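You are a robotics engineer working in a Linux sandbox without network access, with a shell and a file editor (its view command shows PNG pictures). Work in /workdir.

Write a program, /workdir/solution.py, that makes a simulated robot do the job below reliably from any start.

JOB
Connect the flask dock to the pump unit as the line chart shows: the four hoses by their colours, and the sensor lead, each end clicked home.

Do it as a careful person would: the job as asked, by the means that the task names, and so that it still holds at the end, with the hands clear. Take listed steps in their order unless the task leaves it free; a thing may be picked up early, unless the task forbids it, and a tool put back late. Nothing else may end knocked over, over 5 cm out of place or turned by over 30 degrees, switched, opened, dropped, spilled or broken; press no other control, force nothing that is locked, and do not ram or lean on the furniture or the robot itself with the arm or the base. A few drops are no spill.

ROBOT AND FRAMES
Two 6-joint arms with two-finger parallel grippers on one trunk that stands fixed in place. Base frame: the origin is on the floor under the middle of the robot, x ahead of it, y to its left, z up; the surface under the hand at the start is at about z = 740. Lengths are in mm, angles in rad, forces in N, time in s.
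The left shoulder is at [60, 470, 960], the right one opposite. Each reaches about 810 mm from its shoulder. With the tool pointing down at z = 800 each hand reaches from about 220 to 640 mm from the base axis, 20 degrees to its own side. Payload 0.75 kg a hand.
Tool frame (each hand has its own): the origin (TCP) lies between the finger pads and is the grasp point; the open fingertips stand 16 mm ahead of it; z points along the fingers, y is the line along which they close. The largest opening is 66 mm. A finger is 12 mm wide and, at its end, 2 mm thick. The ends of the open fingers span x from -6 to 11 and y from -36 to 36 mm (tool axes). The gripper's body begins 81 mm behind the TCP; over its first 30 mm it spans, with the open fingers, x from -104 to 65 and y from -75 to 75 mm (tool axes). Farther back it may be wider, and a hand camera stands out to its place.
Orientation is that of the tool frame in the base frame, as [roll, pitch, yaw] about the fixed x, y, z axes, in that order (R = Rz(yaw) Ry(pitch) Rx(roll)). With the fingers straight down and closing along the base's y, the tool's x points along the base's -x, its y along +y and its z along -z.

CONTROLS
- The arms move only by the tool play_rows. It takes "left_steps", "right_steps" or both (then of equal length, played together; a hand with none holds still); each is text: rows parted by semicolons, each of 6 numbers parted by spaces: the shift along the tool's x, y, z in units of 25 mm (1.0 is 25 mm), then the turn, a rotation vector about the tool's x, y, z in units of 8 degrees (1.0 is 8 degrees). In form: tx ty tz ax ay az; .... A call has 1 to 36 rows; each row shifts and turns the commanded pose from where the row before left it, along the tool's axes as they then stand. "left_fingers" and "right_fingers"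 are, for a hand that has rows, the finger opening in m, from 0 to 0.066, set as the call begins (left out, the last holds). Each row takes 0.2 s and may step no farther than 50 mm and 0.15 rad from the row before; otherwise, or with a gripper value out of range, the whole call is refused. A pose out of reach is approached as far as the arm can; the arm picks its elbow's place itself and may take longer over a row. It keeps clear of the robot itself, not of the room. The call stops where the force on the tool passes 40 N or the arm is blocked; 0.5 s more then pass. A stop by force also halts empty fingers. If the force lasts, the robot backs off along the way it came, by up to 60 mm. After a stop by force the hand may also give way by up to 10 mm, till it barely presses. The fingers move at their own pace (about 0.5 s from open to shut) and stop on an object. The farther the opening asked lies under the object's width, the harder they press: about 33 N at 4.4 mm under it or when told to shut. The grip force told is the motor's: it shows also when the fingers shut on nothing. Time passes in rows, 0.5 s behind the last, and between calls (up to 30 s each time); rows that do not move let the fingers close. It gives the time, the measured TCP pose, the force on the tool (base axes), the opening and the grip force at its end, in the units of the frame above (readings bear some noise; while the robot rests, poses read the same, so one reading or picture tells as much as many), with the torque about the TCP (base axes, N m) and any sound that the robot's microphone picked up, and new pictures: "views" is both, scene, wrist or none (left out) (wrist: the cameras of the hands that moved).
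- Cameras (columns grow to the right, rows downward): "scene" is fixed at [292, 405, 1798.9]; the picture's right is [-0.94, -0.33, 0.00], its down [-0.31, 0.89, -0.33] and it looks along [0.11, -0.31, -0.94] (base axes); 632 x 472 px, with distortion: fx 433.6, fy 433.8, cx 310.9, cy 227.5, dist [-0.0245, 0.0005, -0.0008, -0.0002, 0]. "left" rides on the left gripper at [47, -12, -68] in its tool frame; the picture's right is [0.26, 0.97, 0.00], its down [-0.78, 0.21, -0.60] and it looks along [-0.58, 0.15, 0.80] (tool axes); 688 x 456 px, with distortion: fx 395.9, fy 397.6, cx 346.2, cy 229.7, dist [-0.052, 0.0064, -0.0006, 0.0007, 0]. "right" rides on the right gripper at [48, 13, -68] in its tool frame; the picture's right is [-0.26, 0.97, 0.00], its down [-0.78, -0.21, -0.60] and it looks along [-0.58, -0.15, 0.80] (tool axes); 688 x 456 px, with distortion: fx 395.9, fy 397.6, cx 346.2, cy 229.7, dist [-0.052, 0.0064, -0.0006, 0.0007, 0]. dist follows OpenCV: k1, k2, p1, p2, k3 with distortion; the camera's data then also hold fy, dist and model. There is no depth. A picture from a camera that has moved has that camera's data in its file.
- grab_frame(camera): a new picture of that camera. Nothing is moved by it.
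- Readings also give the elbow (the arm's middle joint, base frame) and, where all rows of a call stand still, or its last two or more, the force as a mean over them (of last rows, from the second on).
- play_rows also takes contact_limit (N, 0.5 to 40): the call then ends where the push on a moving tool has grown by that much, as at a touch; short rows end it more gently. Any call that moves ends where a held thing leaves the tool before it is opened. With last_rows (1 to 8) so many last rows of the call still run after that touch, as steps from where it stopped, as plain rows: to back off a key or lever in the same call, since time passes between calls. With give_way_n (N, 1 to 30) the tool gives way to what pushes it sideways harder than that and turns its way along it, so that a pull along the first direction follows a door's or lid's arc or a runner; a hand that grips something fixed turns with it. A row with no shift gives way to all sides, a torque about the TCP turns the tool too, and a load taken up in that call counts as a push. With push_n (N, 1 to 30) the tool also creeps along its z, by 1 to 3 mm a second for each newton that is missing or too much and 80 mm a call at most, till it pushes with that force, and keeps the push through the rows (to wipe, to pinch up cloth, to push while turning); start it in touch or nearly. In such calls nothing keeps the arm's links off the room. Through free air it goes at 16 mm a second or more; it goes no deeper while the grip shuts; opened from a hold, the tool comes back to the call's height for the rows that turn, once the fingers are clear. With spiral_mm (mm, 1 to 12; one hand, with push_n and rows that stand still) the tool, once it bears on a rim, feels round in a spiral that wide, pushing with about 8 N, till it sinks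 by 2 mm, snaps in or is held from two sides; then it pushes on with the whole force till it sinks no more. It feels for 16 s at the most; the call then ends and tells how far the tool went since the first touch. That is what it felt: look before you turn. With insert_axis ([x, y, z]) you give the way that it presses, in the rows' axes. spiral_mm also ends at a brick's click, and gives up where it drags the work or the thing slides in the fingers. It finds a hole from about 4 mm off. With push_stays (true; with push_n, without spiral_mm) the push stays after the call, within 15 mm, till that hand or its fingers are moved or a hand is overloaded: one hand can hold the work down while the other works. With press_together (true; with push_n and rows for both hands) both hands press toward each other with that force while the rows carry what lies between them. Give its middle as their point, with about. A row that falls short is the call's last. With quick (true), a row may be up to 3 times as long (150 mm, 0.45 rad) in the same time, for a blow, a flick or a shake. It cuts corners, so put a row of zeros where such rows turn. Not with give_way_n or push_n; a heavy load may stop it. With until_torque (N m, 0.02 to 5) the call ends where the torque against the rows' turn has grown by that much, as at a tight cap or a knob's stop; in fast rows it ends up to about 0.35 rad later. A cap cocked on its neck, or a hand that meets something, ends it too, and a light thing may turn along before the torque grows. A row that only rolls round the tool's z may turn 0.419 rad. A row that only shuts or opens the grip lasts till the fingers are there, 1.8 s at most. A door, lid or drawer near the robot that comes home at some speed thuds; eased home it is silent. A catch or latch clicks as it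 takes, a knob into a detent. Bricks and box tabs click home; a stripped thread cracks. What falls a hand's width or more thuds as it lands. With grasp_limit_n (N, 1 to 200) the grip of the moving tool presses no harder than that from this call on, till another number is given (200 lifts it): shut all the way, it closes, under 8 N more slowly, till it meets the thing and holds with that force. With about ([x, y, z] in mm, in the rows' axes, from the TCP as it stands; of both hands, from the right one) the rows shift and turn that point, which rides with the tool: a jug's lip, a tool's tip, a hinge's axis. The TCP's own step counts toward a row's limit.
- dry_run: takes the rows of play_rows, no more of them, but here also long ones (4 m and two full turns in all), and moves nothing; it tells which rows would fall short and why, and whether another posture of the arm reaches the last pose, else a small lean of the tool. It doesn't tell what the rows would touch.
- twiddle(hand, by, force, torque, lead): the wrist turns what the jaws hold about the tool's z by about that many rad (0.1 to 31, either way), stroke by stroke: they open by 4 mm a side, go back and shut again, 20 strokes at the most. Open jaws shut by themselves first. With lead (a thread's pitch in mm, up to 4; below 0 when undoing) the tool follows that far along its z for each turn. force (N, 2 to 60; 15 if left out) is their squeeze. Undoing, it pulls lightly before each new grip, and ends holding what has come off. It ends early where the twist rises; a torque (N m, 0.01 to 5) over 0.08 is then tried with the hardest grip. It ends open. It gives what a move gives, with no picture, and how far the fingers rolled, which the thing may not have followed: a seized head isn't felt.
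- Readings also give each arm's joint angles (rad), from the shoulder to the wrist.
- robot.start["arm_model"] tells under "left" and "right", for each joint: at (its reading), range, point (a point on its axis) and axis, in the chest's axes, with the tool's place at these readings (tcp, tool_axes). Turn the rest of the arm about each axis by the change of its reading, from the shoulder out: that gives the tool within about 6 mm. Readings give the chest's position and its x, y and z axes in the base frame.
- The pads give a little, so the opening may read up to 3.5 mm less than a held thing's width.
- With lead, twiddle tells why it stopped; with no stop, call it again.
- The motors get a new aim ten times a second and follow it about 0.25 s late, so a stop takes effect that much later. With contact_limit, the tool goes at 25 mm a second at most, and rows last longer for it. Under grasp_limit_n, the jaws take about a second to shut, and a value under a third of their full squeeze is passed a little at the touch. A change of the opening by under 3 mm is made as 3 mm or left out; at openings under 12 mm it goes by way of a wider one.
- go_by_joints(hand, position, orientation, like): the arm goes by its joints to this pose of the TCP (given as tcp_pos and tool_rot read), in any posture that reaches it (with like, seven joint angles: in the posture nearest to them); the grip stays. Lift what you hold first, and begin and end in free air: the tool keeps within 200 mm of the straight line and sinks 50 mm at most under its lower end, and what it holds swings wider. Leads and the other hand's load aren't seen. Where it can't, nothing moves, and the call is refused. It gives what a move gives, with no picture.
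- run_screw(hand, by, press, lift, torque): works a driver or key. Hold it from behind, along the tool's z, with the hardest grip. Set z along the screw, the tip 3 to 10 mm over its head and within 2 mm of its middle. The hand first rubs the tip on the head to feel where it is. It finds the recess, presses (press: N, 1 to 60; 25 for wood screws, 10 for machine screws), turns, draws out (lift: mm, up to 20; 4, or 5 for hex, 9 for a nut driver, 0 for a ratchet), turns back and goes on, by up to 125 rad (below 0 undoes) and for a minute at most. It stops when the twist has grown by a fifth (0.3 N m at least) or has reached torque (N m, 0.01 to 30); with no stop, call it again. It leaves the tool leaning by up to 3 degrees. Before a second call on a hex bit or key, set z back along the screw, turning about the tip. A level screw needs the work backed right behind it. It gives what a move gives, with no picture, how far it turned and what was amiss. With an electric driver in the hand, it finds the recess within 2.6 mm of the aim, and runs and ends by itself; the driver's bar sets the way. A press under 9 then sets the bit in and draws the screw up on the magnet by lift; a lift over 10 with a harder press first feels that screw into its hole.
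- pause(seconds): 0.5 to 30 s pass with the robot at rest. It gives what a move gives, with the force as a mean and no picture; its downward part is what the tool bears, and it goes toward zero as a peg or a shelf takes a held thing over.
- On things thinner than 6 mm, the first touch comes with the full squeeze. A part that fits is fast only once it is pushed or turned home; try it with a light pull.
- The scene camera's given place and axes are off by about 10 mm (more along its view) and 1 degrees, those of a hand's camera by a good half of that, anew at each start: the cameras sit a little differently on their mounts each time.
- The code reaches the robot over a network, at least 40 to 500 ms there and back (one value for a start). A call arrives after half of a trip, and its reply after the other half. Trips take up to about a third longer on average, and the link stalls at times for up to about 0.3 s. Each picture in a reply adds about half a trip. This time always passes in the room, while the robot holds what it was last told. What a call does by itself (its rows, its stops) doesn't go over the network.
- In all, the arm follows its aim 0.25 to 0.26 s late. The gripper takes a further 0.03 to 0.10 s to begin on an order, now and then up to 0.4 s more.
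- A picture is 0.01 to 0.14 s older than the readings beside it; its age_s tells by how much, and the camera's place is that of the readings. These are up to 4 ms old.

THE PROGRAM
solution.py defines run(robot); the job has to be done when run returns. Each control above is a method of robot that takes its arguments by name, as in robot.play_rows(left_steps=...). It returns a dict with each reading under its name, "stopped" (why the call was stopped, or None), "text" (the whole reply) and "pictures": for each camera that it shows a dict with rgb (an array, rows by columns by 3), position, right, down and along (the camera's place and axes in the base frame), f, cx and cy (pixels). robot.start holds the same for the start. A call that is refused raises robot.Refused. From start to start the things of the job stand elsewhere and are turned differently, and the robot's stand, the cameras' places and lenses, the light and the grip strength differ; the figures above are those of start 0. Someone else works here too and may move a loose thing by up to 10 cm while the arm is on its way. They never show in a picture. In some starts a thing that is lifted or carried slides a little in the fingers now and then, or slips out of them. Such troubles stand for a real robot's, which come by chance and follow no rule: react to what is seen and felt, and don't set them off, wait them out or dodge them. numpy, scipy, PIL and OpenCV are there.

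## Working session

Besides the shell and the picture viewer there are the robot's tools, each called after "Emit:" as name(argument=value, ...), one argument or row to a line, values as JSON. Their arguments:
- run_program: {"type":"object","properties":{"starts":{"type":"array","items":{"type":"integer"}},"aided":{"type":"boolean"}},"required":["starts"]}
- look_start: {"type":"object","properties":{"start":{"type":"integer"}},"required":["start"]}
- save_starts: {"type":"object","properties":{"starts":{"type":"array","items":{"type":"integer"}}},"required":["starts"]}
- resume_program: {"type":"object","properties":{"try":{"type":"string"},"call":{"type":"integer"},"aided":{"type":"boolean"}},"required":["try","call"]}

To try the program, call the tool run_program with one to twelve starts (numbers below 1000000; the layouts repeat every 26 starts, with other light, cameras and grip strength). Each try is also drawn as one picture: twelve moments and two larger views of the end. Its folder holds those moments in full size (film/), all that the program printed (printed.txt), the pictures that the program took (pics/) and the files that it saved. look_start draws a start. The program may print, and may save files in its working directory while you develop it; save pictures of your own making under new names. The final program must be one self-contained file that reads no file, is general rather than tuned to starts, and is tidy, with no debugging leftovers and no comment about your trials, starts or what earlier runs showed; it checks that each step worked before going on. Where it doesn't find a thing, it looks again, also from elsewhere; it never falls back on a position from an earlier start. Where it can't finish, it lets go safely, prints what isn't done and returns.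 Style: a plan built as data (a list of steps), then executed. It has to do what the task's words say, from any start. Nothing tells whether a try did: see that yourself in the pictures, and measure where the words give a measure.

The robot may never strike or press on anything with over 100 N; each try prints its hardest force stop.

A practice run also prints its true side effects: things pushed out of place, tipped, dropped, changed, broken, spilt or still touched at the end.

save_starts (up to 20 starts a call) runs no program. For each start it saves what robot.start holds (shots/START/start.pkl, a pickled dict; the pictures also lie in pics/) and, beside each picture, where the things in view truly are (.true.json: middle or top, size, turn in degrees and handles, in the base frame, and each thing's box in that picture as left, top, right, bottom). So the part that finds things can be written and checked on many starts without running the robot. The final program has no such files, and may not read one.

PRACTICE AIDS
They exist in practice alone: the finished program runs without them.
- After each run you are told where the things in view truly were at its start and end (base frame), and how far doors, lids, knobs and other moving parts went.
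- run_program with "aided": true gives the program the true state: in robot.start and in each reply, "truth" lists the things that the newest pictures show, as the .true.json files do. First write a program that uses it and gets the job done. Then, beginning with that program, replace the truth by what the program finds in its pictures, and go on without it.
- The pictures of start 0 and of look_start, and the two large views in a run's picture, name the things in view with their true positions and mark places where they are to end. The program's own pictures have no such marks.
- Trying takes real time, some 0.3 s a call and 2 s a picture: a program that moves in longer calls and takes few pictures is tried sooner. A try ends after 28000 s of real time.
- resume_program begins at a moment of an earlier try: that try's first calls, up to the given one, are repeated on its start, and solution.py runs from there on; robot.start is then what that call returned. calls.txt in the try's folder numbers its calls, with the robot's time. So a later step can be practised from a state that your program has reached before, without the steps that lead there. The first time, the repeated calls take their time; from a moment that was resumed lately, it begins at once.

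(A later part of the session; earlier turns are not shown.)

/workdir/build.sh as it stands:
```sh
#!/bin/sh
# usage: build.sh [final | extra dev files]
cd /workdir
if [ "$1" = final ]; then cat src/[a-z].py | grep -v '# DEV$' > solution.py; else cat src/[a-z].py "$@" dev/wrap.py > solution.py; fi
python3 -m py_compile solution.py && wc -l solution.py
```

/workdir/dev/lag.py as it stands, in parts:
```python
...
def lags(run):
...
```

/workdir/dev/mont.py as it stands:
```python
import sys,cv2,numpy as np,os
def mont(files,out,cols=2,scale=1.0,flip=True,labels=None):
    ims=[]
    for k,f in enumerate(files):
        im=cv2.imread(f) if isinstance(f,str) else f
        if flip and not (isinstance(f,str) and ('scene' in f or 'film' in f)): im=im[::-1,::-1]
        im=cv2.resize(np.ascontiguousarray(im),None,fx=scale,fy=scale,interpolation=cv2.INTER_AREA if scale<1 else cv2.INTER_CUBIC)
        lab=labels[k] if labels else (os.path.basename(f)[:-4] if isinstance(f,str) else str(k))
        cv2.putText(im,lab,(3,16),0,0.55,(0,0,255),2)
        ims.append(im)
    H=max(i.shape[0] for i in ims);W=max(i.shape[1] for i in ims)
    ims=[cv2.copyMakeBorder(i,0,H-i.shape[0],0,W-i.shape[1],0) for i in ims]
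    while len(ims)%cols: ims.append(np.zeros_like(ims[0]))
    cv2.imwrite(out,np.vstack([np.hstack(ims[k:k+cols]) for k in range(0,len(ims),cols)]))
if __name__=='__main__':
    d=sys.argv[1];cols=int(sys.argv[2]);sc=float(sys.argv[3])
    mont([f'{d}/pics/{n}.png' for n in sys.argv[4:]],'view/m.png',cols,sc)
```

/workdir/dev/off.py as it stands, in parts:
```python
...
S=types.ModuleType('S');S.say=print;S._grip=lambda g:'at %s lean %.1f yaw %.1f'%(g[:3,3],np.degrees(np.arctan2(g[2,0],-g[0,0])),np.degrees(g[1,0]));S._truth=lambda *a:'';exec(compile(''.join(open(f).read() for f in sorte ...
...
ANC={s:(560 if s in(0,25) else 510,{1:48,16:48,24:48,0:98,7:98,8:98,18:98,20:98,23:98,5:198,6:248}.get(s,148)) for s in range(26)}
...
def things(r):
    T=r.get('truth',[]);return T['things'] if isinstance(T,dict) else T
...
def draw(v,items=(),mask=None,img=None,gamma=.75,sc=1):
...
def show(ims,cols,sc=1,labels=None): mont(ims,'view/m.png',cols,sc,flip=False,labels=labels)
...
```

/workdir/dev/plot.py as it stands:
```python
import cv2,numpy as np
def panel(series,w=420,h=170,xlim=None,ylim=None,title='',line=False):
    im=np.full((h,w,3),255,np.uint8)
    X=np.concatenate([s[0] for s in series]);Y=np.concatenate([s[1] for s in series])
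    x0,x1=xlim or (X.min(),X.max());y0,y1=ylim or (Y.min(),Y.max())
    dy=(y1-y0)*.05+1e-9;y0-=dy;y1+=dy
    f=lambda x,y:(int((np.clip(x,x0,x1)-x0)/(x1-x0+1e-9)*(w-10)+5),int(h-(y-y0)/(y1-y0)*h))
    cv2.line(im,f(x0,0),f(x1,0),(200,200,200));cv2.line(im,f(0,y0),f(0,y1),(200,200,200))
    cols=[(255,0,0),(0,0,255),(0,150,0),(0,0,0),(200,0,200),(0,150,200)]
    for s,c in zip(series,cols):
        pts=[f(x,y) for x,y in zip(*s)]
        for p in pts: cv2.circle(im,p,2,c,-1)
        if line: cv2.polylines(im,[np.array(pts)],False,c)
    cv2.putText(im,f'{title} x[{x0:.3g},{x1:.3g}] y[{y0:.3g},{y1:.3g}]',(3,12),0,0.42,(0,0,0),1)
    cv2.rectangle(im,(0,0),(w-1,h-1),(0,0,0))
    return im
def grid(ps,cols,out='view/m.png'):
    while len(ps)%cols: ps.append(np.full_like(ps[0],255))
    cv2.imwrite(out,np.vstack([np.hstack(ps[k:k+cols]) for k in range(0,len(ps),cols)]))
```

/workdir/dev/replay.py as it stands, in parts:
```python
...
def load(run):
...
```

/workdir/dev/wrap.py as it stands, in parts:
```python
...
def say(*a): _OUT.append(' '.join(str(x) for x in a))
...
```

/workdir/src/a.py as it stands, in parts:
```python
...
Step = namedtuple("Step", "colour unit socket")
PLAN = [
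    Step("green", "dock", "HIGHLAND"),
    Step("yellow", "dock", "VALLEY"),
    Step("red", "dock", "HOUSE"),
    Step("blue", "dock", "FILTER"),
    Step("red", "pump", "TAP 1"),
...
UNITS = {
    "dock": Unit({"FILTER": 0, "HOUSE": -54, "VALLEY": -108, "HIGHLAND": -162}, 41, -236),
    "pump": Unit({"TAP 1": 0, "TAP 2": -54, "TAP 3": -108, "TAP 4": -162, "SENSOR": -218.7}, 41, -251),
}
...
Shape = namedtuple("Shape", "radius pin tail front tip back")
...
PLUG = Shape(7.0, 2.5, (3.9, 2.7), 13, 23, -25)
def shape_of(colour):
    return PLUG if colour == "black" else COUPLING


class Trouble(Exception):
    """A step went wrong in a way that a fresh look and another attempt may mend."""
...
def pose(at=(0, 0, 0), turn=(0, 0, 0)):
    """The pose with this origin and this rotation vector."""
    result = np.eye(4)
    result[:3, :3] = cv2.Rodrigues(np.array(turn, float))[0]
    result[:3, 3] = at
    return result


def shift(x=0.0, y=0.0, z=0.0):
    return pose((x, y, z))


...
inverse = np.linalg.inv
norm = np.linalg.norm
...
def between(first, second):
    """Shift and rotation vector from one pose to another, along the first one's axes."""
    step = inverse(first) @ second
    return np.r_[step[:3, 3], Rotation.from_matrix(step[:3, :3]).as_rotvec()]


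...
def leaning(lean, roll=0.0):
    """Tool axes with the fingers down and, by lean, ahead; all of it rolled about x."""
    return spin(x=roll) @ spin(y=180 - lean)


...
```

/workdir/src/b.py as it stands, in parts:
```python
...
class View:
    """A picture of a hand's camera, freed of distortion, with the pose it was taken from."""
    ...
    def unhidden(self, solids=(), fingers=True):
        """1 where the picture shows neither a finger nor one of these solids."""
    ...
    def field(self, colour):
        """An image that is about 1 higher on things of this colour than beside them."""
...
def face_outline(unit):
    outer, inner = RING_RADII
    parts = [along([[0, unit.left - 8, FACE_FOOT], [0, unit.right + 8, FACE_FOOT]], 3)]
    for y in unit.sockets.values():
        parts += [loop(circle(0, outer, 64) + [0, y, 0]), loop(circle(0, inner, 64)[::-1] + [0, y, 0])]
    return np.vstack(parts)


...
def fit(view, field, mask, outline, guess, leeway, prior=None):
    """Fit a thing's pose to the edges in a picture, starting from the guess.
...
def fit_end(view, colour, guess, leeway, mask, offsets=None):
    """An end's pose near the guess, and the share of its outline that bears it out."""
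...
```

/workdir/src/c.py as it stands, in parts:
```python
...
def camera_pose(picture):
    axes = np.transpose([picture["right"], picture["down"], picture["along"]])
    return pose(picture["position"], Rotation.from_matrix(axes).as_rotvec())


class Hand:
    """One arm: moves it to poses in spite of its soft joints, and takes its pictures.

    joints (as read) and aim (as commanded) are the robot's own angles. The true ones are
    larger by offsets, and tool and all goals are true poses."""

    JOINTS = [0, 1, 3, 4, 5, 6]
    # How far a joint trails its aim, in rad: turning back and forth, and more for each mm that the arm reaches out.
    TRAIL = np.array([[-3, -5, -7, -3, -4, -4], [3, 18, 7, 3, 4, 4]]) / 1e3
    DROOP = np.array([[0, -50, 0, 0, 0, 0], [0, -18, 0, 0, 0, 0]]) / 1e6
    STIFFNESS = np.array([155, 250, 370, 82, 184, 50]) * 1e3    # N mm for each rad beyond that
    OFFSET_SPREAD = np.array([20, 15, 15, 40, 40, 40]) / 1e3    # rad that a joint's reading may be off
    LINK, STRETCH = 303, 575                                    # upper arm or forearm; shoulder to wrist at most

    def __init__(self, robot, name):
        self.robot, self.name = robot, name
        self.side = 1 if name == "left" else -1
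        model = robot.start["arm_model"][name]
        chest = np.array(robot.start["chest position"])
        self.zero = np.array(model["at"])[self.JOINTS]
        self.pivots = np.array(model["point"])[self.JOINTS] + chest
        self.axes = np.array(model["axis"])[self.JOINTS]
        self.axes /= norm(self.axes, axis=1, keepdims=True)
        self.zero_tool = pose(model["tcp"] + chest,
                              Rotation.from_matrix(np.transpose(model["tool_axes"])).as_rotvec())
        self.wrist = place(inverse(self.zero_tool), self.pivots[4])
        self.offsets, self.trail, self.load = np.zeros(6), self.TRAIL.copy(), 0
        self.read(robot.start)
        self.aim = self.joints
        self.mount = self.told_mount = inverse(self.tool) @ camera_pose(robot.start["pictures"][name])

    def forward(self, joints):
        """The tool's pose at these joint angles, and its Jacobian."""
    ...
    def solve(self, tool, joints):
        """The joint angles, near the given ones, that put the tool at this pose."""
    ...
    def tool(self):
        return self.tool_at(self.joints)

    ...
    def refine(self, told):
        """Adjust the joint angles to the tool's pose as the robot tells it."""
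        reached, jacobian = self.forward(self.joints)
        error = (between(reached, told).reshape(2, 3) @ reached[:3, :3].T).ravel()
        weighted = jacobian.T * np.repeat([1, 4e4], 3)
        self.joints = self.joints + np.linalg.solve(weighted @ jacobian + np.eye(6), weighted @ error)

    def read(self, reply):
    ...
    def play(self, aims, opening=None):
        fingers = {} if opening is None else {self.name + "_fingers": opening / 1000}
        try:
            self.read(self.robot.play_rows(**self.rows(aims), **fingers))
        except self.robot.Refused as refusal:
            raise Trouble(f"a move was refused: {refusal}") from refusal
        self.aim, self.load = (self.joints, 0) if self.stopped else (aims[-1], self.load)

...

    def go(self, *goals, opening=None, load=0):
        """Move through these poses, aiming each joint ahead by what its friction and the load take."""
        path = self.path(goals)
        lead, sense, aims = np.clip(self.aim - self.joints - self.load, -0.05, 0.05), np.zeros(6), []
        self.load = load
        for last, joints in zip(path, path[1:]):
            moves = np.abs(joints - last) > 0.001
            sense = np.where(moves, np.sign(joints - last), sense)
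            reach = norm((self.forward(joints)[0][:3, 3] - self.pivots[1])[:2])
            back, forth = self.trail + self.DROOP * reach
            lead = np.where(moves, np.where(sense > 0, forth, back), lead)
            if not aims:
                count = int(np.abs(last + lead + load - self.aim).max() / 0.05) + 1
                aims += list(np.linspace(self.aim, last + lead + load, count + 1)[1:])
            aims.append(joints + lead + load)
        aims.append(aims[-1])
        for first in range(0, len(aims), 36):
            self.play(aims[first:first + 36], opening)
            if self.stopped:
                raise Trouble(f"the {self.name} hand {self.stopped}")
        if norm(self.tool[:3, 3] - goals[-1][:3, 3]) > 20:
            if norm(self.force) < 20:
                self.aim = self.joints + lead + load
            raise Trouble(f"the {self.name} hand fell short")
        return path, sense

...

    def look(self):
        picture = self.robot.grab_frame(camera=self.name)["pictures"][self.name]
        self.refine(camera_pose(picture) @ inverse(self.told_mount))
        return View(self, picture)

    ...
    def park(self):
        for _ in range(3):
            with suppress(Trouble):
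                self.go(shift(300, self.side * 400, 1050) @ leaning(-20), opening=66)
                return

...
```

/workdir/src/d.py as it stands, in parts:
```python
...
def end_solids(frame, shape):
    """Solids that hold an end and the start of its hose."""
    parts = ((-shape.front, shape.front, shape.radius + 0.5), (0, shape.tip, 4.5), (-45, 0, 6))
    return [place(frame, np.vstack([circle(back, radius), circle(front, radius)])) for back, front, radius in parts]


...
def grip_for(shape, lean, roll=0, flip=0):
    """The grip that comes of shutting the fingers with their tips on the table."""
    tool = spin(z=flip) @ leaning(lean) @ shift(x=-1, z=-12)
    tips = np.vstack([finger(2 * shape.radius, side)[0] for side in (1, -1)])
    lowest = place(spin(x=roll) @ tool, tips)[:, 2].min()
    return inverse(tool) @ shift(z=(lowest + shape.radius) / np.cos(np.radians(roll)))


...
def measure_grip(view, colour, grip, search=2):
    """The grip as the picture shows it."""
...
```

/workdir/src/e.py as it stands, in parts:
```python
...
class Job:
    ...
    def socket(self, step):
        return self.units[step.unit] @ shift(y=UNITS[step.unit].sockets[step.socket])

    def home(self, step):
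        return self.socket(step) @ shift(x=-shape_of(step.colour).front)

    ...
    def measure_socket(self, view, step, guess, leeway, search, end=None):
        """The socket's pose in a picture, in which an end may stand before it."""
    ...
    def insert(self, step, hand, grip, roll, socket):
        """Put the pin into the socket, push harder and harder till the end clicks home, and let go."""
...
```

```bash
cd /workdir && cat > dev/rp.py <<'EOF'
from off import *
import re
from collections import Counter
class Run:
    def __init__(s,run):
        s.run=run;s.L={l['n']:l for l in pickle.load(open(f'runs/{run}/log.pkl','rb'))};s.S=pickle.load(open(f'runs/{run}/states.pkl','rb'))
        s.lines=open(f'runs/{run}/out.txt').read().split('\n');s.seed=int(run.split('start')[1].split('_')[0])%26
    def job(s,n):
        k=max([k for k in s.S if k<=n] or [min(s.S)]);d=pickle.loads(s.S[k]);J=Job.__new__(Job);J.hands=[]
        for hd in d.pop('hands'):
            h=Hand.__new__(Hand);vars(h).update(hd);J.hands.append(h)
        vars(J).update(d);J.done=[Step(*x) for x in J.done];J.busy=None;J.begun={Step(*x) for x in d.get('begun',[])};J.attempts=Counter();return J
    def view(s,n,J=None):
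        J=J or s.job(n);l=s.L[n];name=l['kw']['camera'];h=J.hands[name=='right']
        m=max(k for k in s.L if k<n and s.L[k]['call'] in('play_rows','go_by_joints','start') and name+'_tcp_pos' in s.L[k]['r']);h.read(s.L[m]['r'])
        p=dict(l['r']['pictures'][name]);p['rgb']=cv2.imdecode(p['rgb'],1);h.refine(camera_pose(p)@inverse(h.told_mount));v=View(h,p);v.truth=things(l['r']);v.n=n;return v
    def pics(s,a=0,b=1e9,who=''): return [n for n,l in s.L.items() if l['call']=='grab_frame' and a<n<=b and who in '/'.join(l['who'])]
    def attempts(s):
        ks=sorted(s.S)+[1e9];st=[[x for x in PLAN if ' '.join(x)==l[5:]][0] for l in s.lines if l.startswith('STEP')]
        return list(zip(st,ks,ks[1:]))
    def true_socket(s,step):
        Y={'FILTER':212,'HOUSE':157,'VALLEY':102,'HIGHLAND':47,'TAP 1':-103,'TAP 2':-158,'TAP 3':-213,'TAP 4':-268,'SENSOR':-325.5}
        return np.array([ANC[s.seed][0],ANC[s.seed][1]+Y[step.socket],785.2])
def near(v,p):
    T=[t for t in v.truth if t['name'] in('hose coupling','sensor plug')]
    return min(T,key=lambda t:norm(np.array(t['centre'])-p)) if T else None
def quiet(): S.say=lambda *a:None
EOF
cat > dev/t16.py <<'EOF'
from rp import *
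quiet();D=[]
for run in sys.argv[1:]:
    R=Run(run)
    for step,a,b in R.attempts():
        al=R.pics(a,b,'align');si=R.pics(a,b,'sight')
        if not al: continue
        J=R.job(a);sh=shape_of(step.colour);sv=R.view(si[-1],J);s0=J.measure_socket(sv,step,J.socket(step),(15,2),15)
        g=grip_for(sh,22);g=measure_grip(R.view(al[0]-2,J) if al[0]-2 in R.pics() else R.view(al[0],J),step.colour,g,4)
        res=[]
        for n in al[:3]:
            v=R.view(n,J);g=measure_grip(v,step.colour,g);end=v.tool@g;t=near(v,end[:3,3]);L=24 if sh is PLUG else 27
            tt=np.array(t['centre'])+[L,0,L*np.sin(np.radians(t['tilt']-90))]-R.true_socket(step)
            s1=J.measure_socket(v,step,s0,(1,.2),3,end)
            unit=UNITS[step.unit];ol=face_outline(unit)-[0,unit.sockets[step.socket],0,0,0,0]
            solids=end_solids(end,sh)
            for o in J.done: solids+=end_solids(s0@inverse(J.socket(step))@J.home(o),shape_of(o.colour))[::2]
            s2,h=fit(v,v.field('brass'),v.unhidden(solids),ol,s0,[.02,1,1,.01,.01,.01])
            res.append(np.r_[[between(s,end@shift(x=sh.tip))[:3]-tt for s in (s0,s1,s2)]].ravel().tolist()+[np.degrees(-between(s0,end)[4])-(t['tilt']-90)])
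        r=np.mean(res,0);D.append((run,sv.hand.name,sh is PLUG,r))
pickle.dump(D,open('dev/t16.pkl','wb'))
np.set_printoptions(precision=1)
for run in sys.argv[1:]:
    for hand in('left','right'):
        r=np.array([d[3] for d in D if d[0]==run and d[1]==hand and not d[2]]);print(run,hand[0],len(r),r.mean(0),r.std(0))
for pl in(0,1):
    r=np.array([d[3] for d in D if d[2]==pl]);print(pl,r.mean(0),r.std(0))
EOF
time python3 dev/t16.py 023_start{0,1,3,5,6,10}
```

```text
Traceback (most recent call last):
  File "/workdir/dev/t16.py", line 8, in <module>
    J=R.job(a);sh=shape_of(step.colour);sv=R.view(si[-1],J);s0=J.measure_socket(sv,step,J.socket(step),(15,2),15)
                                                               ~~~~~~~~~~~~~~~~^^^^^^^^^^^^^^^^^^^^^^^^^^^^^^^^^^
  File "main", line 935, in measure_socket
S.Trouble: the socket is not to be made out

real	0m19.448s
user	0m16.885s
sys	0m2.524s
```

```bash
cd /workdir && sed -i "s/sv=R.view(si\[-1\],J)/sv=R.view([k for k in si if k<al[0]][-1],J)/" dev/t16.py && time python3 dev/t16.py 023_start{0,1,3,5,6,10}
```

```text
023_start0 l 4 [ 2.5 -0.1 -0.1  2.6  0.2 -0.2  2.5  0.1 -0.3 -0.3] [0.3 0.4 0.1 0.3 0.5 0.3 0.3 0.5 0.2 0.3]
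023_start0 r 4 [ 3.4 -0.1  0.2  3.  -0.2  0.2  3.4 -0.2  0.   0.4] [0.2 0.5 0.3 0.4 0.4 0.1 0.2 0.4 0.2 0.6]
023_start1 l 5 [ 2.7 -0.4  0.   2.3 -0.1  0.   2.7 -0.  -0.1  0.9] [0.6 0.7 0.3 0.5 0.7 0.3 0.6 0.7 0.2 1.9]
023_start1 r 3 [ 3.2 -0.3 -0.6  3.1 -0.7 -0.5  3.2 -0.7 -0.6  0.5] [0.3 0.3 0.1 0.5 0.2 0.2 0.3 0.3 0.1 0.8]
023_start3 l 6 [ 3.3  0.2  0.   2.6  0.4  0.   3.3  0.3 -0.4  0. ] [0.3 0.2 0.2 0.2 0.3 0.2 0.3 0.6 0.3 0.5]
023_start3 r 2 [ 3.5 -0.2 -0.4  2.9 -0.2 -0.2  3.5 -0.3 -0.6  0.2] [0.1 0.  0.3 0.1 0.1 0.2 0.1 0.2 0.3 0.8]
023_start5 l 7 [ 3.6  0.  -0.3  3.   0.2 -0.2  3.6  0.2 -0.4  0.3] [0.3 0.5 0.3 0.4 0.4 0.3 0.3 0.5 0.3 0.7]
023_start5 r 1 [ 3.8 -1.1 -0.5  3.4 -0.7 -0.3  3.8 -0.7 -0.5  0.1] [0. 0. 0. 0. 0. 0. 0. 0. 0. 0.]
023_start6 l 9 [ 2.5 -0.3 -0.3  3.3  0.2 -0.7  2.5  0.  -0.2  0.1] [0.2 0.5 0.3 1.  0.6 0.5 0.2 0.6 0.4 0.5]
023_start6 r 1 [ 3.7  0.1 -1.   3.4  0.  -0.3  3.7  0.  -0.5 -0.5] [0. 0. 0. 0. 0. 0. 0. 0. 0. 0.]
023_start10 l 6 [ 2.8  0.  -0.3  3.3  0.4 -0.6  2.8  0.2 -0.5  0.1] [0.6 0.3 0.3 0.9 0.4 0.3 0.6 0.5 0.3 1.1]
023_start10 r 4 [ 3.1 -0.6 -0.2  3.3 -0.5 -0.4  3.1 -0.5 -0.4 -0.1] [0.2 0.4 0.2 0.5 0.3 0.2 0.2 0.3 0.2 0.4]
0 [ 3.  -0.2 -0.2  3.   0.  -0.3  3.  -0.  -0.3  0.2] [0.6 0.5 0.3 0.7 0.5 0.4 0.6 0.6 0.3 0.9]
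1 [1.7 0.8 1.6 1.  0.8 2.  1.7 0.7 1.6 3.3] [0.4 0.2 0.2 0.3 0.1 0.1 0.4 0.2 0.1 0.4]
real	1m8.276s
user	0m58.167s
sys	0m8.522s
```

```bash
cd /workdir && grep -h inspected runs/023_start{0,3}/out.txt | cut -c1-120; cat > dev/t17.py <<'EOF'
from rp import *
quiet();D=[]
for run in ['023_start0','023_start1','023_start3','023_start5']:
    R=Run(run)
    for step,a,b in R.attempts():
        al=R.pics(a,b,'align');si=R.pics(a,b,'sight')
        if not al or step.colour!='black': continue
        J=R.job(a);s0=J.measure_socket(R.view([k for k in si if k<al[0]][-1],J),step,J.socket(step),(15,2),15)
        D+=[(R,J,step,s0,R.view(n,J)) for n in al[:2]]
for half,r,tail in((13,7,(3.9,2.7)),(13.5,7,(3.9,2.7)),(14,7,(3.9,2.7)),(14,7,(4.2,2.9))):
    sh=S.PLUG=S.Shape(r,2.5,tail,half,half+10,-24);res=[]
    for R,J,step,s0,v in D:
        g=grip_for(sh,22)
        for _ in range(2): g=measure_grip(v,'black',g,4)
        end=v.tool@g;t=near(v,end[:3,3]);tt=np.array(t['centre'])+[24,0,24*np.sin(np.radians(t['tilt']-90))]-R.true_socket(step)
        res.append([*(between(s0,end@shift(x=sh.tip))[:3]-tt),np.degrees(-between(s0,end)[4])-(t['tilt']-90),np.degrees(between(s0,end)[5]),100*fit_end(v,'black',end,[4,.3,4,.01,6,1],v.unhidden())[1]])
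    print(half,r,tail,np.mean(res,0),np.std(res,0))
EOF
python3 dev/t17.py
```

```text
   inspected black pump SENSOR [ 0.3  0.  -0. ] support 0.98 TRUE [546, -228, 785] tilt 90
   inspected yellow pump TAP 4 [ 1.4  0.3 -0.6] support 1.00 TRUE [549, -170, 785] tilt 90
   inspected blue pump TAP 3 [ 1.   0.3 -0.5] support 1.00 TRUE [549, -115, 785] tilt 91
   inspected green pump TAP 2 [ 1.2 -0.2 -0.5] support 1.00 TRUE [549, -60, 785] tilt 90
   inspected red pump TAP 1 [ 1.1 -0.  -0.4] support 0.97 TRUE [549, -5, 785] tilt 90
   inspected green dock HIGHLAND [ 0.9  0.3 -0.3] support 0.99 TRUE [549, 145, 785] tilt 90
   inspected yellow dock VALLEY [ 0.5 -0.1 -0.4] support 0.99 TRUE [549, 200, 785] tilt 91
   inspected red dock HOUSE [ 0.7 -0.1 -0.4] support 1.00 TRUE [549, 255, 785] tilt 91
   inspected blue dock FILTER [ 0.9 -0.2 -0.4] support 1.00 TRUE [549, 310, 785] tilt 90
   inspected black pump SENSOR [ 0.6  0.1 -0.1] support 0.97 TRUE [496, -178, 785] tilt 89
   inspected yellow pump TAP 4 [ 1.1  0.1 -0.5] support 1.00 TRUE [499, -120, 785] tilt 90
   inspected blue pump TAP 3 [ 0.8  0.3 -0.4] support 0.98 TRUE [499, -65, 785] tilt 90
   inspected green pump TAP 2 [ 0.9 -0.1 -0.4] support 0.99 TRUE [499, -10, 785] tilt 90
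   inspected red pump TAP 1 [ 0.8  0.  -0.3] support 0.94 TRUE [499, 45, 785] tilt 90
   inspected green dock HIGHLAND [ 0.5  0.2 -0.3] support 1.00 TRUE [499, 195, 785] tilt 91
   inspected yellow dock VALLEY [ 0.7 -0.  -0.3] support 1.00 TRUE [499, 250, 785] tilt 90
   inspected red dock HOUSE [ 0.5  0.1 -0.2] support 0.94 TRUE [499, 305, 785] tilt 91
   inspected blue dock FILTER [ 0.7  0.1 -0.4] support 0.99 TRUE [499, 360, 785] tilt 90
13 7 (3.9, 2.7) [ 1.4  0.8  1.7  3.   0.1 61. ] [0.4 0.3 0.8 0.7 0.4 7.2]
13.5 7 (3.9, 2.7) [ 2.4  0.5  0.6  1.  -0.3 58.3] [0.5 0.2 0.8 0.9 0.3 7.6]
14 7 (3.9, 2.7) [ 3.   0.3 -0.4 -1.3 -0.8 59.1] [0.5 0.2 0.8 0.8 0.3 7. ]
14 7 (4.2, 2.9) [ 3.3  0.2 -0.5 -0.9 -0.9 57.7] [0.4 0.2 0.8 0.7 0.2 6.1]
```

```bash
cd /workdir && cat > dev/t18.py <<'EOF'
from lag import *
import plot
def reach(h,q):
    T,J=h.forward(q);return np.hypot(*(T[:3,3]-h.pivots[1])[:2])
P=[[] for j in range(6)];Q=[[] for j in range(6)]
for k,run in enumerate(sys.argv[1:]):
    O=lags(run);L=pickle.load(open(f'runs/{run}/log.pkl','rb'));rob=types.SimpleNamespace(start=L[0]['r'])
    for n in('left','right'):
        h=Hand(rob,n);o=[x for x in O if x['hand']==n]
        for a,b in zip(o,o[1:]):
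            if any(w in('insert','push','set_fingers') for w in a['who']+b['who']) or min(a['tool'][2,3],b['tool'][2,3])<766 or norm(a['tool'][:3,3]-b['tool'][:3,3])>75 or b['n']-a['n']>2: continue
            for j in range(6):
                s=[]
                for x in (a,b):
                    d=np.diff(x['qa'][:,j]);d=d[np.abs(d)>1e-4];sg=np.sign(d[-1]) if len(d) else 0
                    s.append(sg if (x['q'][j]-x['q0'][j])*sg>.002 else 0)
                la,lb=[(x['qa'][-1,j]-x['q'][j])*1e3 for x in(a,b)]
                if s[0]*s[1]<0: P[j].append((reach(h,b['q']),(lb-la)*s[1]/2,k))
                if s[0]*s[1]>0: Q[j].append((reach(h,b['q']),(lb-la)*s[1],k))
ps=[]
for j in range(6):
    p=np.array(P[j]);q=np.array(Q[j]);ps.append(plot.panel([p[:,:2].T,q[:,:2].T],xlim=(200,650),ylim=(-10,28) if j==1 else(-8,14),title=f'j{j}',h=260))
    print(j,len(p),np.polyfit(p[:,0]/1000,p[:,1],1),np.median(p[:,1]).round(1),np.std(p[:,1]).round(1),np.array([np.median(p[p[:,2]==k,1]) for k in range(len(sys.argv)-1)]),'same',np.mean(q[:,1]).round(1),np.std(q[:,1]).round(1))
plot.grid(ps,3)
EOF
python3 dev/t18.py 022_start18 022_start44 023_start{0,1,3,5,6,10} 2>/dev/null
```

```text
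0 167 [-2.   3.3] 2.6 8.4 [2.2 2.6 2.8 2.7 1.9 3.2 2.8 2.5] same 0.4 7.6
1 214 [26.5  5.1] 18.5 7.5 [19.1 19.6 19.4 18.7 17.8 18.6 18.4 17.4] same -1.4 7.5
2 208 [-2.2  7.6] 6.7 4.3 [6.  6.6 6.1 7.4 6.1 7.7 6.3 8.3] same -2.2 11.1
3 218 [ 4.3 -2.8] 1.7 22.6 [ 0.8  1.8  1.5  1.9  2.5 -0.6  2.   1. ] same -1.9 7.9
4 329 [-3.2  5.6] 3.8 5.6 [1.6 2.7 5.7 4.3 4.5 4.2 5.6 3.1] same -1.8 5.6
5 178 [10.1 -5.3] 1.0 19.4 [ 1.3  1.2 -1.1  2.2  1.7  1.   2.4  1.2] same -1.9 8.4
```

View /workdir/view/m.png

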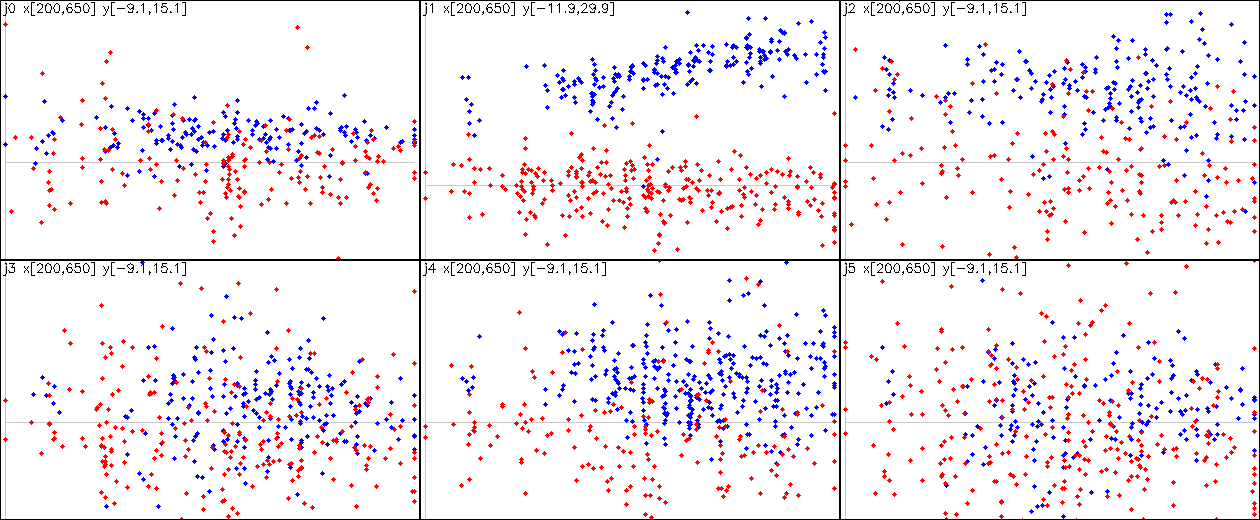

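```bash
cd /workdir && python3 - <<'EOF'
def sub(f,a,b):
    s=open(f).read(); assert s.count(a)==1,(f,a,s.count(a)); open(f,'w').write(s.replace(a,b))
def cut(f,a,b,new):
    s=open(f).read(); i=s.index(a); j=s.index(b,i) if b else len(s); open(f,'w').write(s[:i]+new+s[j:])
cut('src/c.py','    # How far a joint trails','    STIFFNESS','''    # By how many rad friction holds each joint back; and the shoulder's further friction and sag, per mm of reach.
    FRICTION = np.array([2.6, 10, 6.7, 1.8, 3.8, 1.5]) / 1e3
    DRAG, DROOP = np.array([[0, 18, 0, 0, 0, 0], [0, -25, 0, 0, 0, 0]]) / 1e6
''')
sub('src/c.py','self.offsets, self.trail, self.load = np.zeros(6), self.TRAIL.copy(), 0','self.offsets, self.sag, self.load = np.zeros(6), np.zeros(6), 0')
cut('src/c.py','    def go(self','    def look(self','''    def press(self, *goals, load=0, opening=None):
        """Aim at these poses, each joint ahead by what its friction and the load take.
        Returns by how much each joint that was to move has missed its angle."""
        path = self.path(goals)
        path = np.vstack([path[:-1], path[-1] + np.outer(self.EASE, path[-2] - path[-1])])
        lead, sense, aims = np.clip(self.aim - self.joints - self.load, -0.1, 0.1), np.zeros(6), []
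        self.load, mark = load, path[0]
        for last, joints in zip(path, path[1:]):
            moves = np.abs(joints - mark) > 0.001
            sense, mark = np.where(moves, np.sign(joints - mark), sense), np.where(moves, joints, mark)
            reach = norm((self.forward(joints)[0][:3, 3] - self.pivots[1])[:2])
            lead = np.where(sense, sense * (self.FRICTION + self.DRAG * reach) + self.DROOP * reach + self.sag, lead)
            if not aims:
                count = int(np.abs(last + lead + load - self.aim).max() / 0.05) + 1
                aims += list(np.linspace(self.aim, last + lead + load, count + 1)[1:])
            aims.append(joints + lead + load)
        for first in range(0, len(aims), 36):
            self.play(aims[first:first + 36], opening)
            if self.stopped:
                raise Trouble(f"the {self.name} hand {self.stopped}")
        return np.abs(sense) * (path[-1] - self.joints)

    EASE = (0, 0)

    def go(self, *goals, opening=None):
        """Move through these poses in free air, and learn from the miss how far the joints sag."""
        self.sag += 0.8 * np.clip(self.press(*goals, opening=opening), -0.02, 0.02)
        if norm(self.tool[:3, 3] - goals[-1][:3, 3]) > 20:
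            raise Trouble(f"the {self.name} hand fell short")

    def settle(self, goal, within):
        for _ in range(4):
            self.go(goal)
            if norm(self.tool[:3, 3] - goal[:3, 3]) < within:
                return

''')
EOF
cat > dev/exp5.py <<'EOF'

def run(robot):
    H = [Hand(robot, 'left'), Hand(robot, 'right')]; rng = np.random.default_rng(0)
    for h in H: h.park()
    for h in H:
        say(h.name, 'lag before', (h.aim - h.joints) * 1e3, 'sag', h.sag * 1e3)
        T = h.forward(h.joints)[0] @ shift(z=-15); q = h.solve(T, h.joints)
        r = robot.go_by_joints(hand=h.name, position=T[:3, 3].tolist(), orientation=Rotation.from_matrix(T[:3, :3]).as_euler('xyz').tolist(), like=np.insert(q, 2, 0).tolist())
        h.read(r); h.aim = q; h.sag = np.zeros(6); say(h.name, 'lag after', (h.aim - h.joints) * 1e3, r['text'][-300:].replace('\n', ' | '))
        h.play([h.aim] * 3); say(h.name, 'lag still', (h.aim - h.joints) * 1e3)
        for y in (0, 150, 330):
            c = shift(445, h.side * y, 840) @ leaning(22)
            h.go(shift(x=-60, z=40) @ c, c); h.go(c); say('SAG', h.name, y, h.sag * 1e3)
            for mode, ease in enumerate(((0, 0), (0.5, 0.2, 0), (0.6, 0.35, 0.2, 0.1, 0.04, 0))):
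                Hand.EASE = ease; E = []
                for k in range(14):
                    d = rng.normal(size=3); d *= (3, 15)[k % 2] / norm(d)
                    g = pose(d + (h.tool[:3, 3] - c[:3, 3]) * (0.8 if k % 2 == 0 else 0)) @ c
                    h.go(g); E.append(h.tool[:3, 3] - g[:3, 3])
                E = np.array(E); say('ERR', h.name, y, mode, 'small', np.sqrt((E[::2] ** 2).mean(0)), 'large', np.sqrt((E[1::2] ** 2).mean(0)), 'sag', h.sag * 1e3)
        h.park()
EOF
./build.sh dev/exp5.py
```

```text
1206 solution.py
```

Emit:
run_program(
  starts=[10],
  aided=true,
)

```text
start 10: the program ran to its end; ended at 475 s after 272 calls; force stops 0; side effects: none; picture: runs/024_start10/film.png
truly, at the start (base frame, mm): red hose middle [431.0, 51.0, 743.0]; hose coupling middle [469.0, 346.0, 748.0], turned -8.0 degrees; hose coupling middle [392.0, -243.0, 748.0], turned -10.0 degrees; green hose middle [233.0, 161.0, 743.0]; hose coupling middle [225.0, 458.0, 748.0], turned -176.0 degrees; hose coupling middle [240.0, -136.0, 748.0], turned -11.0 degrees; blue hose middle [487.0, 119.0, 743.0]; hose coupling middle [482.0, 416.0, 748.0], turned -178.0 degrees; hose coupling middle [492.0, -178.0, 748.0], turned -161.0 degrees; yellow hose middle [317.0, 97.0, 743.0]; hose coupling middle [286.0, 393.0, 748.0], turned -171.0 degrees; hose coupling middle [348.0, -198.0, 748.0], turned 5.0 degrees; sensor lead middle [483.0, -59.0, 746.0]; sensor plug middle [467.0, -297.0, 747.0], turned 174.0 degrees; line chart middle [761.0, 91.0, 918.0], turned -91.0 degrees
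truly, at the end (base frame, mm): red hose middle [431.0, 51.0, 743.0]; hose coupling middle [469.0, 346.0, 748.0], turned -8.0 degrees; hose coupling middle [392.0, -243.0, 748.0], turned -10.0 degrees; green hose middle [233.0, 161.0, 743.0]; hose coupling middle [225.0, 458.0, 748.0], turned -176.0 degrees; hose coupling middle [240.0, -136.0, 748.0], turned -11.0 degrees; blue hose middle [487.0, 119.0, 743.0]; hose coupling middle [482.0, 416.0, 748.0], turned -178.0 degrees; hose coupling middle [492.0, -178.0, 748.0], turned -161.0 degrees; yellow hose middle [317.0, 97.0, 743.0]; hose coupling middle [286.0, 393.0, 748.0], turned -171.0 degrees; hose coupling middle [348.0, -198.0, 748.0], turned 5.0 degrees; sensor lead middle [483.0, -59.0, 746.0]; sensor plug middle [467.0, -297.0, 747.0], turned 174.0 degrees
```

```bash
cd /workdir && grep -E "^(ERR|SAG|left|right|Trace|  File)" runs/024_start10/out.txt | cut -c1-400
```

```text
left lag before [13.1  0.4 -8.  -6.6  6.5 16.9] sag [ 12.5  16.  -11.8  -3.8   2.2  14.7]
left lag after [ -1.8   2.5 -19.4  -1.2  11.1   0.2] ce: [4.6, 1.3, 1.4] | right_moment: [0.06, -0.14, -0.04] | right_opening: 66.0 | right_grip_force: 0.1 | right_joint angles: [0.206, -0.147, 0.0, 1.812, 0.089, 1.812, 0.211] | right_elbow: [75.0, -467.1, 1265.0] | chest position: [0.1, -0.1, 959.9] | chest axes: [[1.0, 0.0, 0.0], [0.0, 1.0, 0.0], [0.0, 0.0, 1.0]]
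left lag still [ -2.1   2.5 -17.8  -0.3   9.2   0. ]
SAG left 0 [ -0.7 -18.2   5.7  -4.1  -8.    6. ]
ERR left 0 0 small [1.1 0.6 1.4] large [0.9 1.1 1.2] sag [  0.7 -10.7 -15.4  -4.1   3.6   1.4]
ERR left 0 1 small [0.7 1.3 2.1] large [1.4 1.3 2. ] sag [ -1.2 -14.1  -7.6  -3.7  -1.5  -2. ]
ERR left 0 2 small [0.9 0.7 0.7] large [0.7 0.4 1. ] sag [ -0.7 -18.7   2.1  -4.8  -4.2   2.5]
SAG left 150 [ -0.6 -13.   -5.7  -1.3  -0.5  -3. ]
ERR left 150 0 small [1.  1.  1.1] large [1.  1.  1.6] sag [ -3.7 -10.7  -8.1   1.5   1.3  -4.4]
ERR left 150 1 small [1.  0.7 1.1] large [1.  1.1 0.9] sag [ -0.2 -13.4  -3.8  -4.1   2.5   3.5]
ERR left 150 2 small [0.7 1.4 1. ] large [1.  0.6 0.4] sag [ -1.5 -12.4  -4.1  -3.5  -4.5   0.5]
SAG left 330 [ -2.  -12.1  -2.6  -0.6  -3.4  -0.6]
ERR left 330 0 small [0.9 1.  1.3] large [1.  0.8 1.3] sag [-2.2 -4.6 -6.8  4.  -0.  -9.4]
ERR left 330 1 small [1.3 0.7 1.5] large [1.7 0.5 1.2] sag [ -2.8 -11.5  -1.3   2.7  -3.   -7. ]
ERR left 330 2 small [1.  0.5 1.2] large [1.3 1.  1.1] sag [ -1.4  -8.   -5.9  -5.6   4.5 -14.4]
right lag before [ 11.9 -12.1  -4.2 -11.7  12.3  15.2] sag [11.6  6.9 -8.8 -7.9  6.8 13.4]
right lag after [ -1.9   2.1 -16.1   0.3   5.8   0.3] : [-4.2, -0.9, -3.4] | right_moment: [0.08, -0.12, 0.01] | right_opening: 66.0 | right_grip_force: 0.1 | right_joint angles: [0.206, -0.138, 0.0, 1.768, 0.087, 1.852, 0.211] | right_elbow: [78.0, -466.0, 1264.9] | chest position: [0.1, -0.1, 959.9] | chest axes: [[1.0, 0.0, 0.0], [0.0, 1.0, 0.0], [0.0, 0.0, 1.0]]
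right lag still [ -2.    1.1 -14.1   0.3   4.7   0.1]
SAG right 0 [  0.6 -15.5  -2.8  -2.4   0.3  -0.2]
ERR right 0 0 small [0.9 0.9 1.9] large [1.4 1.4 2.2] sag [ -1.3 -23.6   9.7  -1.5 -12.6  -1.4]
ERR right 0 1 small [1.2 1.6 2.7] large [0.4 1.1 2.6] sag [ -0.5 -15.9  -3.8  -2.3  -5.    3.7]
ERR right 0 2 small [0.6 1.  2. ] large [0.8 1.1 1.1] sag [ -2.5 -14.5  -5.1  -0.8  -0.2  -3.3]
SAG right 150 [ -1.8 -15.6  -2.   -1.5  -2.9  -2.7]
ERR right 150 0 small [0.6 1.1 0.8] large [1.3 1.2 1.1] sag [ -0.7  -8.9 -17.5   0.4   7.7  -5.1]
ERR right 150 1 small [1.1 1.3 0.8] large [1.4 1.4 1.1] sag [ -3.3 -15.7  -2.9   3.4   2.1  -6.9]
ERR right 150 2 small [0.9 1.2 0.9] large [0.6 0.9 1.1] sag [ -3.6 -13.7  -7.8   6.6   8.5 -11.2]
SAG right 330 [ -4.3  -8.4 -10.5  10.3   6.1 -16.4]
ERR right 330 0 small [1.3 0.8 1.1] large [1.  1.2 0.9] sag [  0.1  -4.  -10.5   2.2   1.   -3. ]
ERR right 330 1 small [1.3 0.7 1.1] large [1.3 0.7 0.7] sag [ -3.8  -7.5  -7.9  11.    2.4 -14.7]
ERR right 330 2 small [1.3 0.7 1.1] large [0.9 0.9 1.1] sag [ -4.7  -7.6 -12.3  15.4   1.5 -21.8]
```

```bash
cd /workdir && cat > dev/v.py <<'EOF'
from rp import *
# v.py RUN n n n ... [cols scale]
R=Run(sys.argv[1]);ns=[int(x) for x in sys.argv[2:]];P=R.pics()
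ns=[min(P,key=lambda p:abs(p-n-.1)) for n in ns]
show([draw(R.view(n)) for n in ns],3 if len(ns)>4 else 2,.62 if len(ns)>4 else .9,[str(n) for n in ns])
EOF
python3 - <<'EOF'
import sys;sys.path.insert(0,'dev')
from rp import *
ims=[];lab=[]
for run,cs in (('023_start6',(153,199,552,670)),('023_start10',(48,588,609)),('023_start0',None)):
    R=Run(run)
    if cs is None: cs=[a for st,a,b in R.attempts() if st.socket=='HOUSE'][1:3]
    for c in cs:
        p=R.pics(c,c+40,'pick')
        if p: ims.append(draw(R.view(p[0])));lab.append(f'{run[-2:]} {p[0]}')
show(ims,3,.62,lab)
EOF
./st 023_start0; ./sc 023_start6 153 "hover|pick";./sc 023_start6 199 "hover|pick"
```

```text
red HOUSE @48 TROUBLE the left hand fell short
red HOUSE @57 TROUBLE the left hand fell short
red HOUSE @65 l roll -28 lean 22 [546 256 751] 71 NOROLL lay at [444 126 748] 45
blue FILTER @96 l roll -7 lean 22 [473 308 748] 88 p12 p18 ! p23 p25
blue TAP3 @125 r roll 0 lean 22 [ 442 -181 748] -75 p12 p18 ! p23 p25
yellow TAP4 @156 r roll 0 lean 22 [ 339 -291 748] -89 p12 p18 ! p23 p25
yellow VALLEY @209 l roll 7 lean 22 [264 282 747] 96 p12 S p18 ! p23 p25
red HOUSE @258 l roll 0 lean 22 [438 143 748] 57 TROUBLE the end does not lie where it was seen
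green HIGHLAND @269 l roll 0 lean 22 [381 493 747] 89 p12 p18 ! p23 p25
green TAP2 @316 r roll -14 lean 22 [ 275 -247 748] -117 p12 p18 ! p23 p25
red TAP1 @347 r roll 0 lean 22 [ 360 -422 748] -87 p12 p18 ! p23 p25
black SENSOR @378 r roll 14 lean 22 [ 500 -301 751] -84 S p12 ! p18 p20
red HOUSE @406 l roll 0 lean 22 [467 129 748] 38 p12 p18 ! p23 p25 I0.98 I1.00 I1.00 I1.00 I0.97 I0.99 I0.99 I1.00 I1.00
167 pick l t276 [296.5 -20.6 839.3] F [ 1 -1 2] op 25.2 
 hover [302.8 -33.7 745.7] -87 pitch -2 support 0.48 TRUE [297, -37, 750] tilt 81
208 pick l t363 [320.6 0.9 841.3] F [ 2 -2 2] op 25.2 
 hover [325.8 -9.3 748.3] -92 pitch -2 support 0.47 TRUE [321, -15, 749] tilt 90
```

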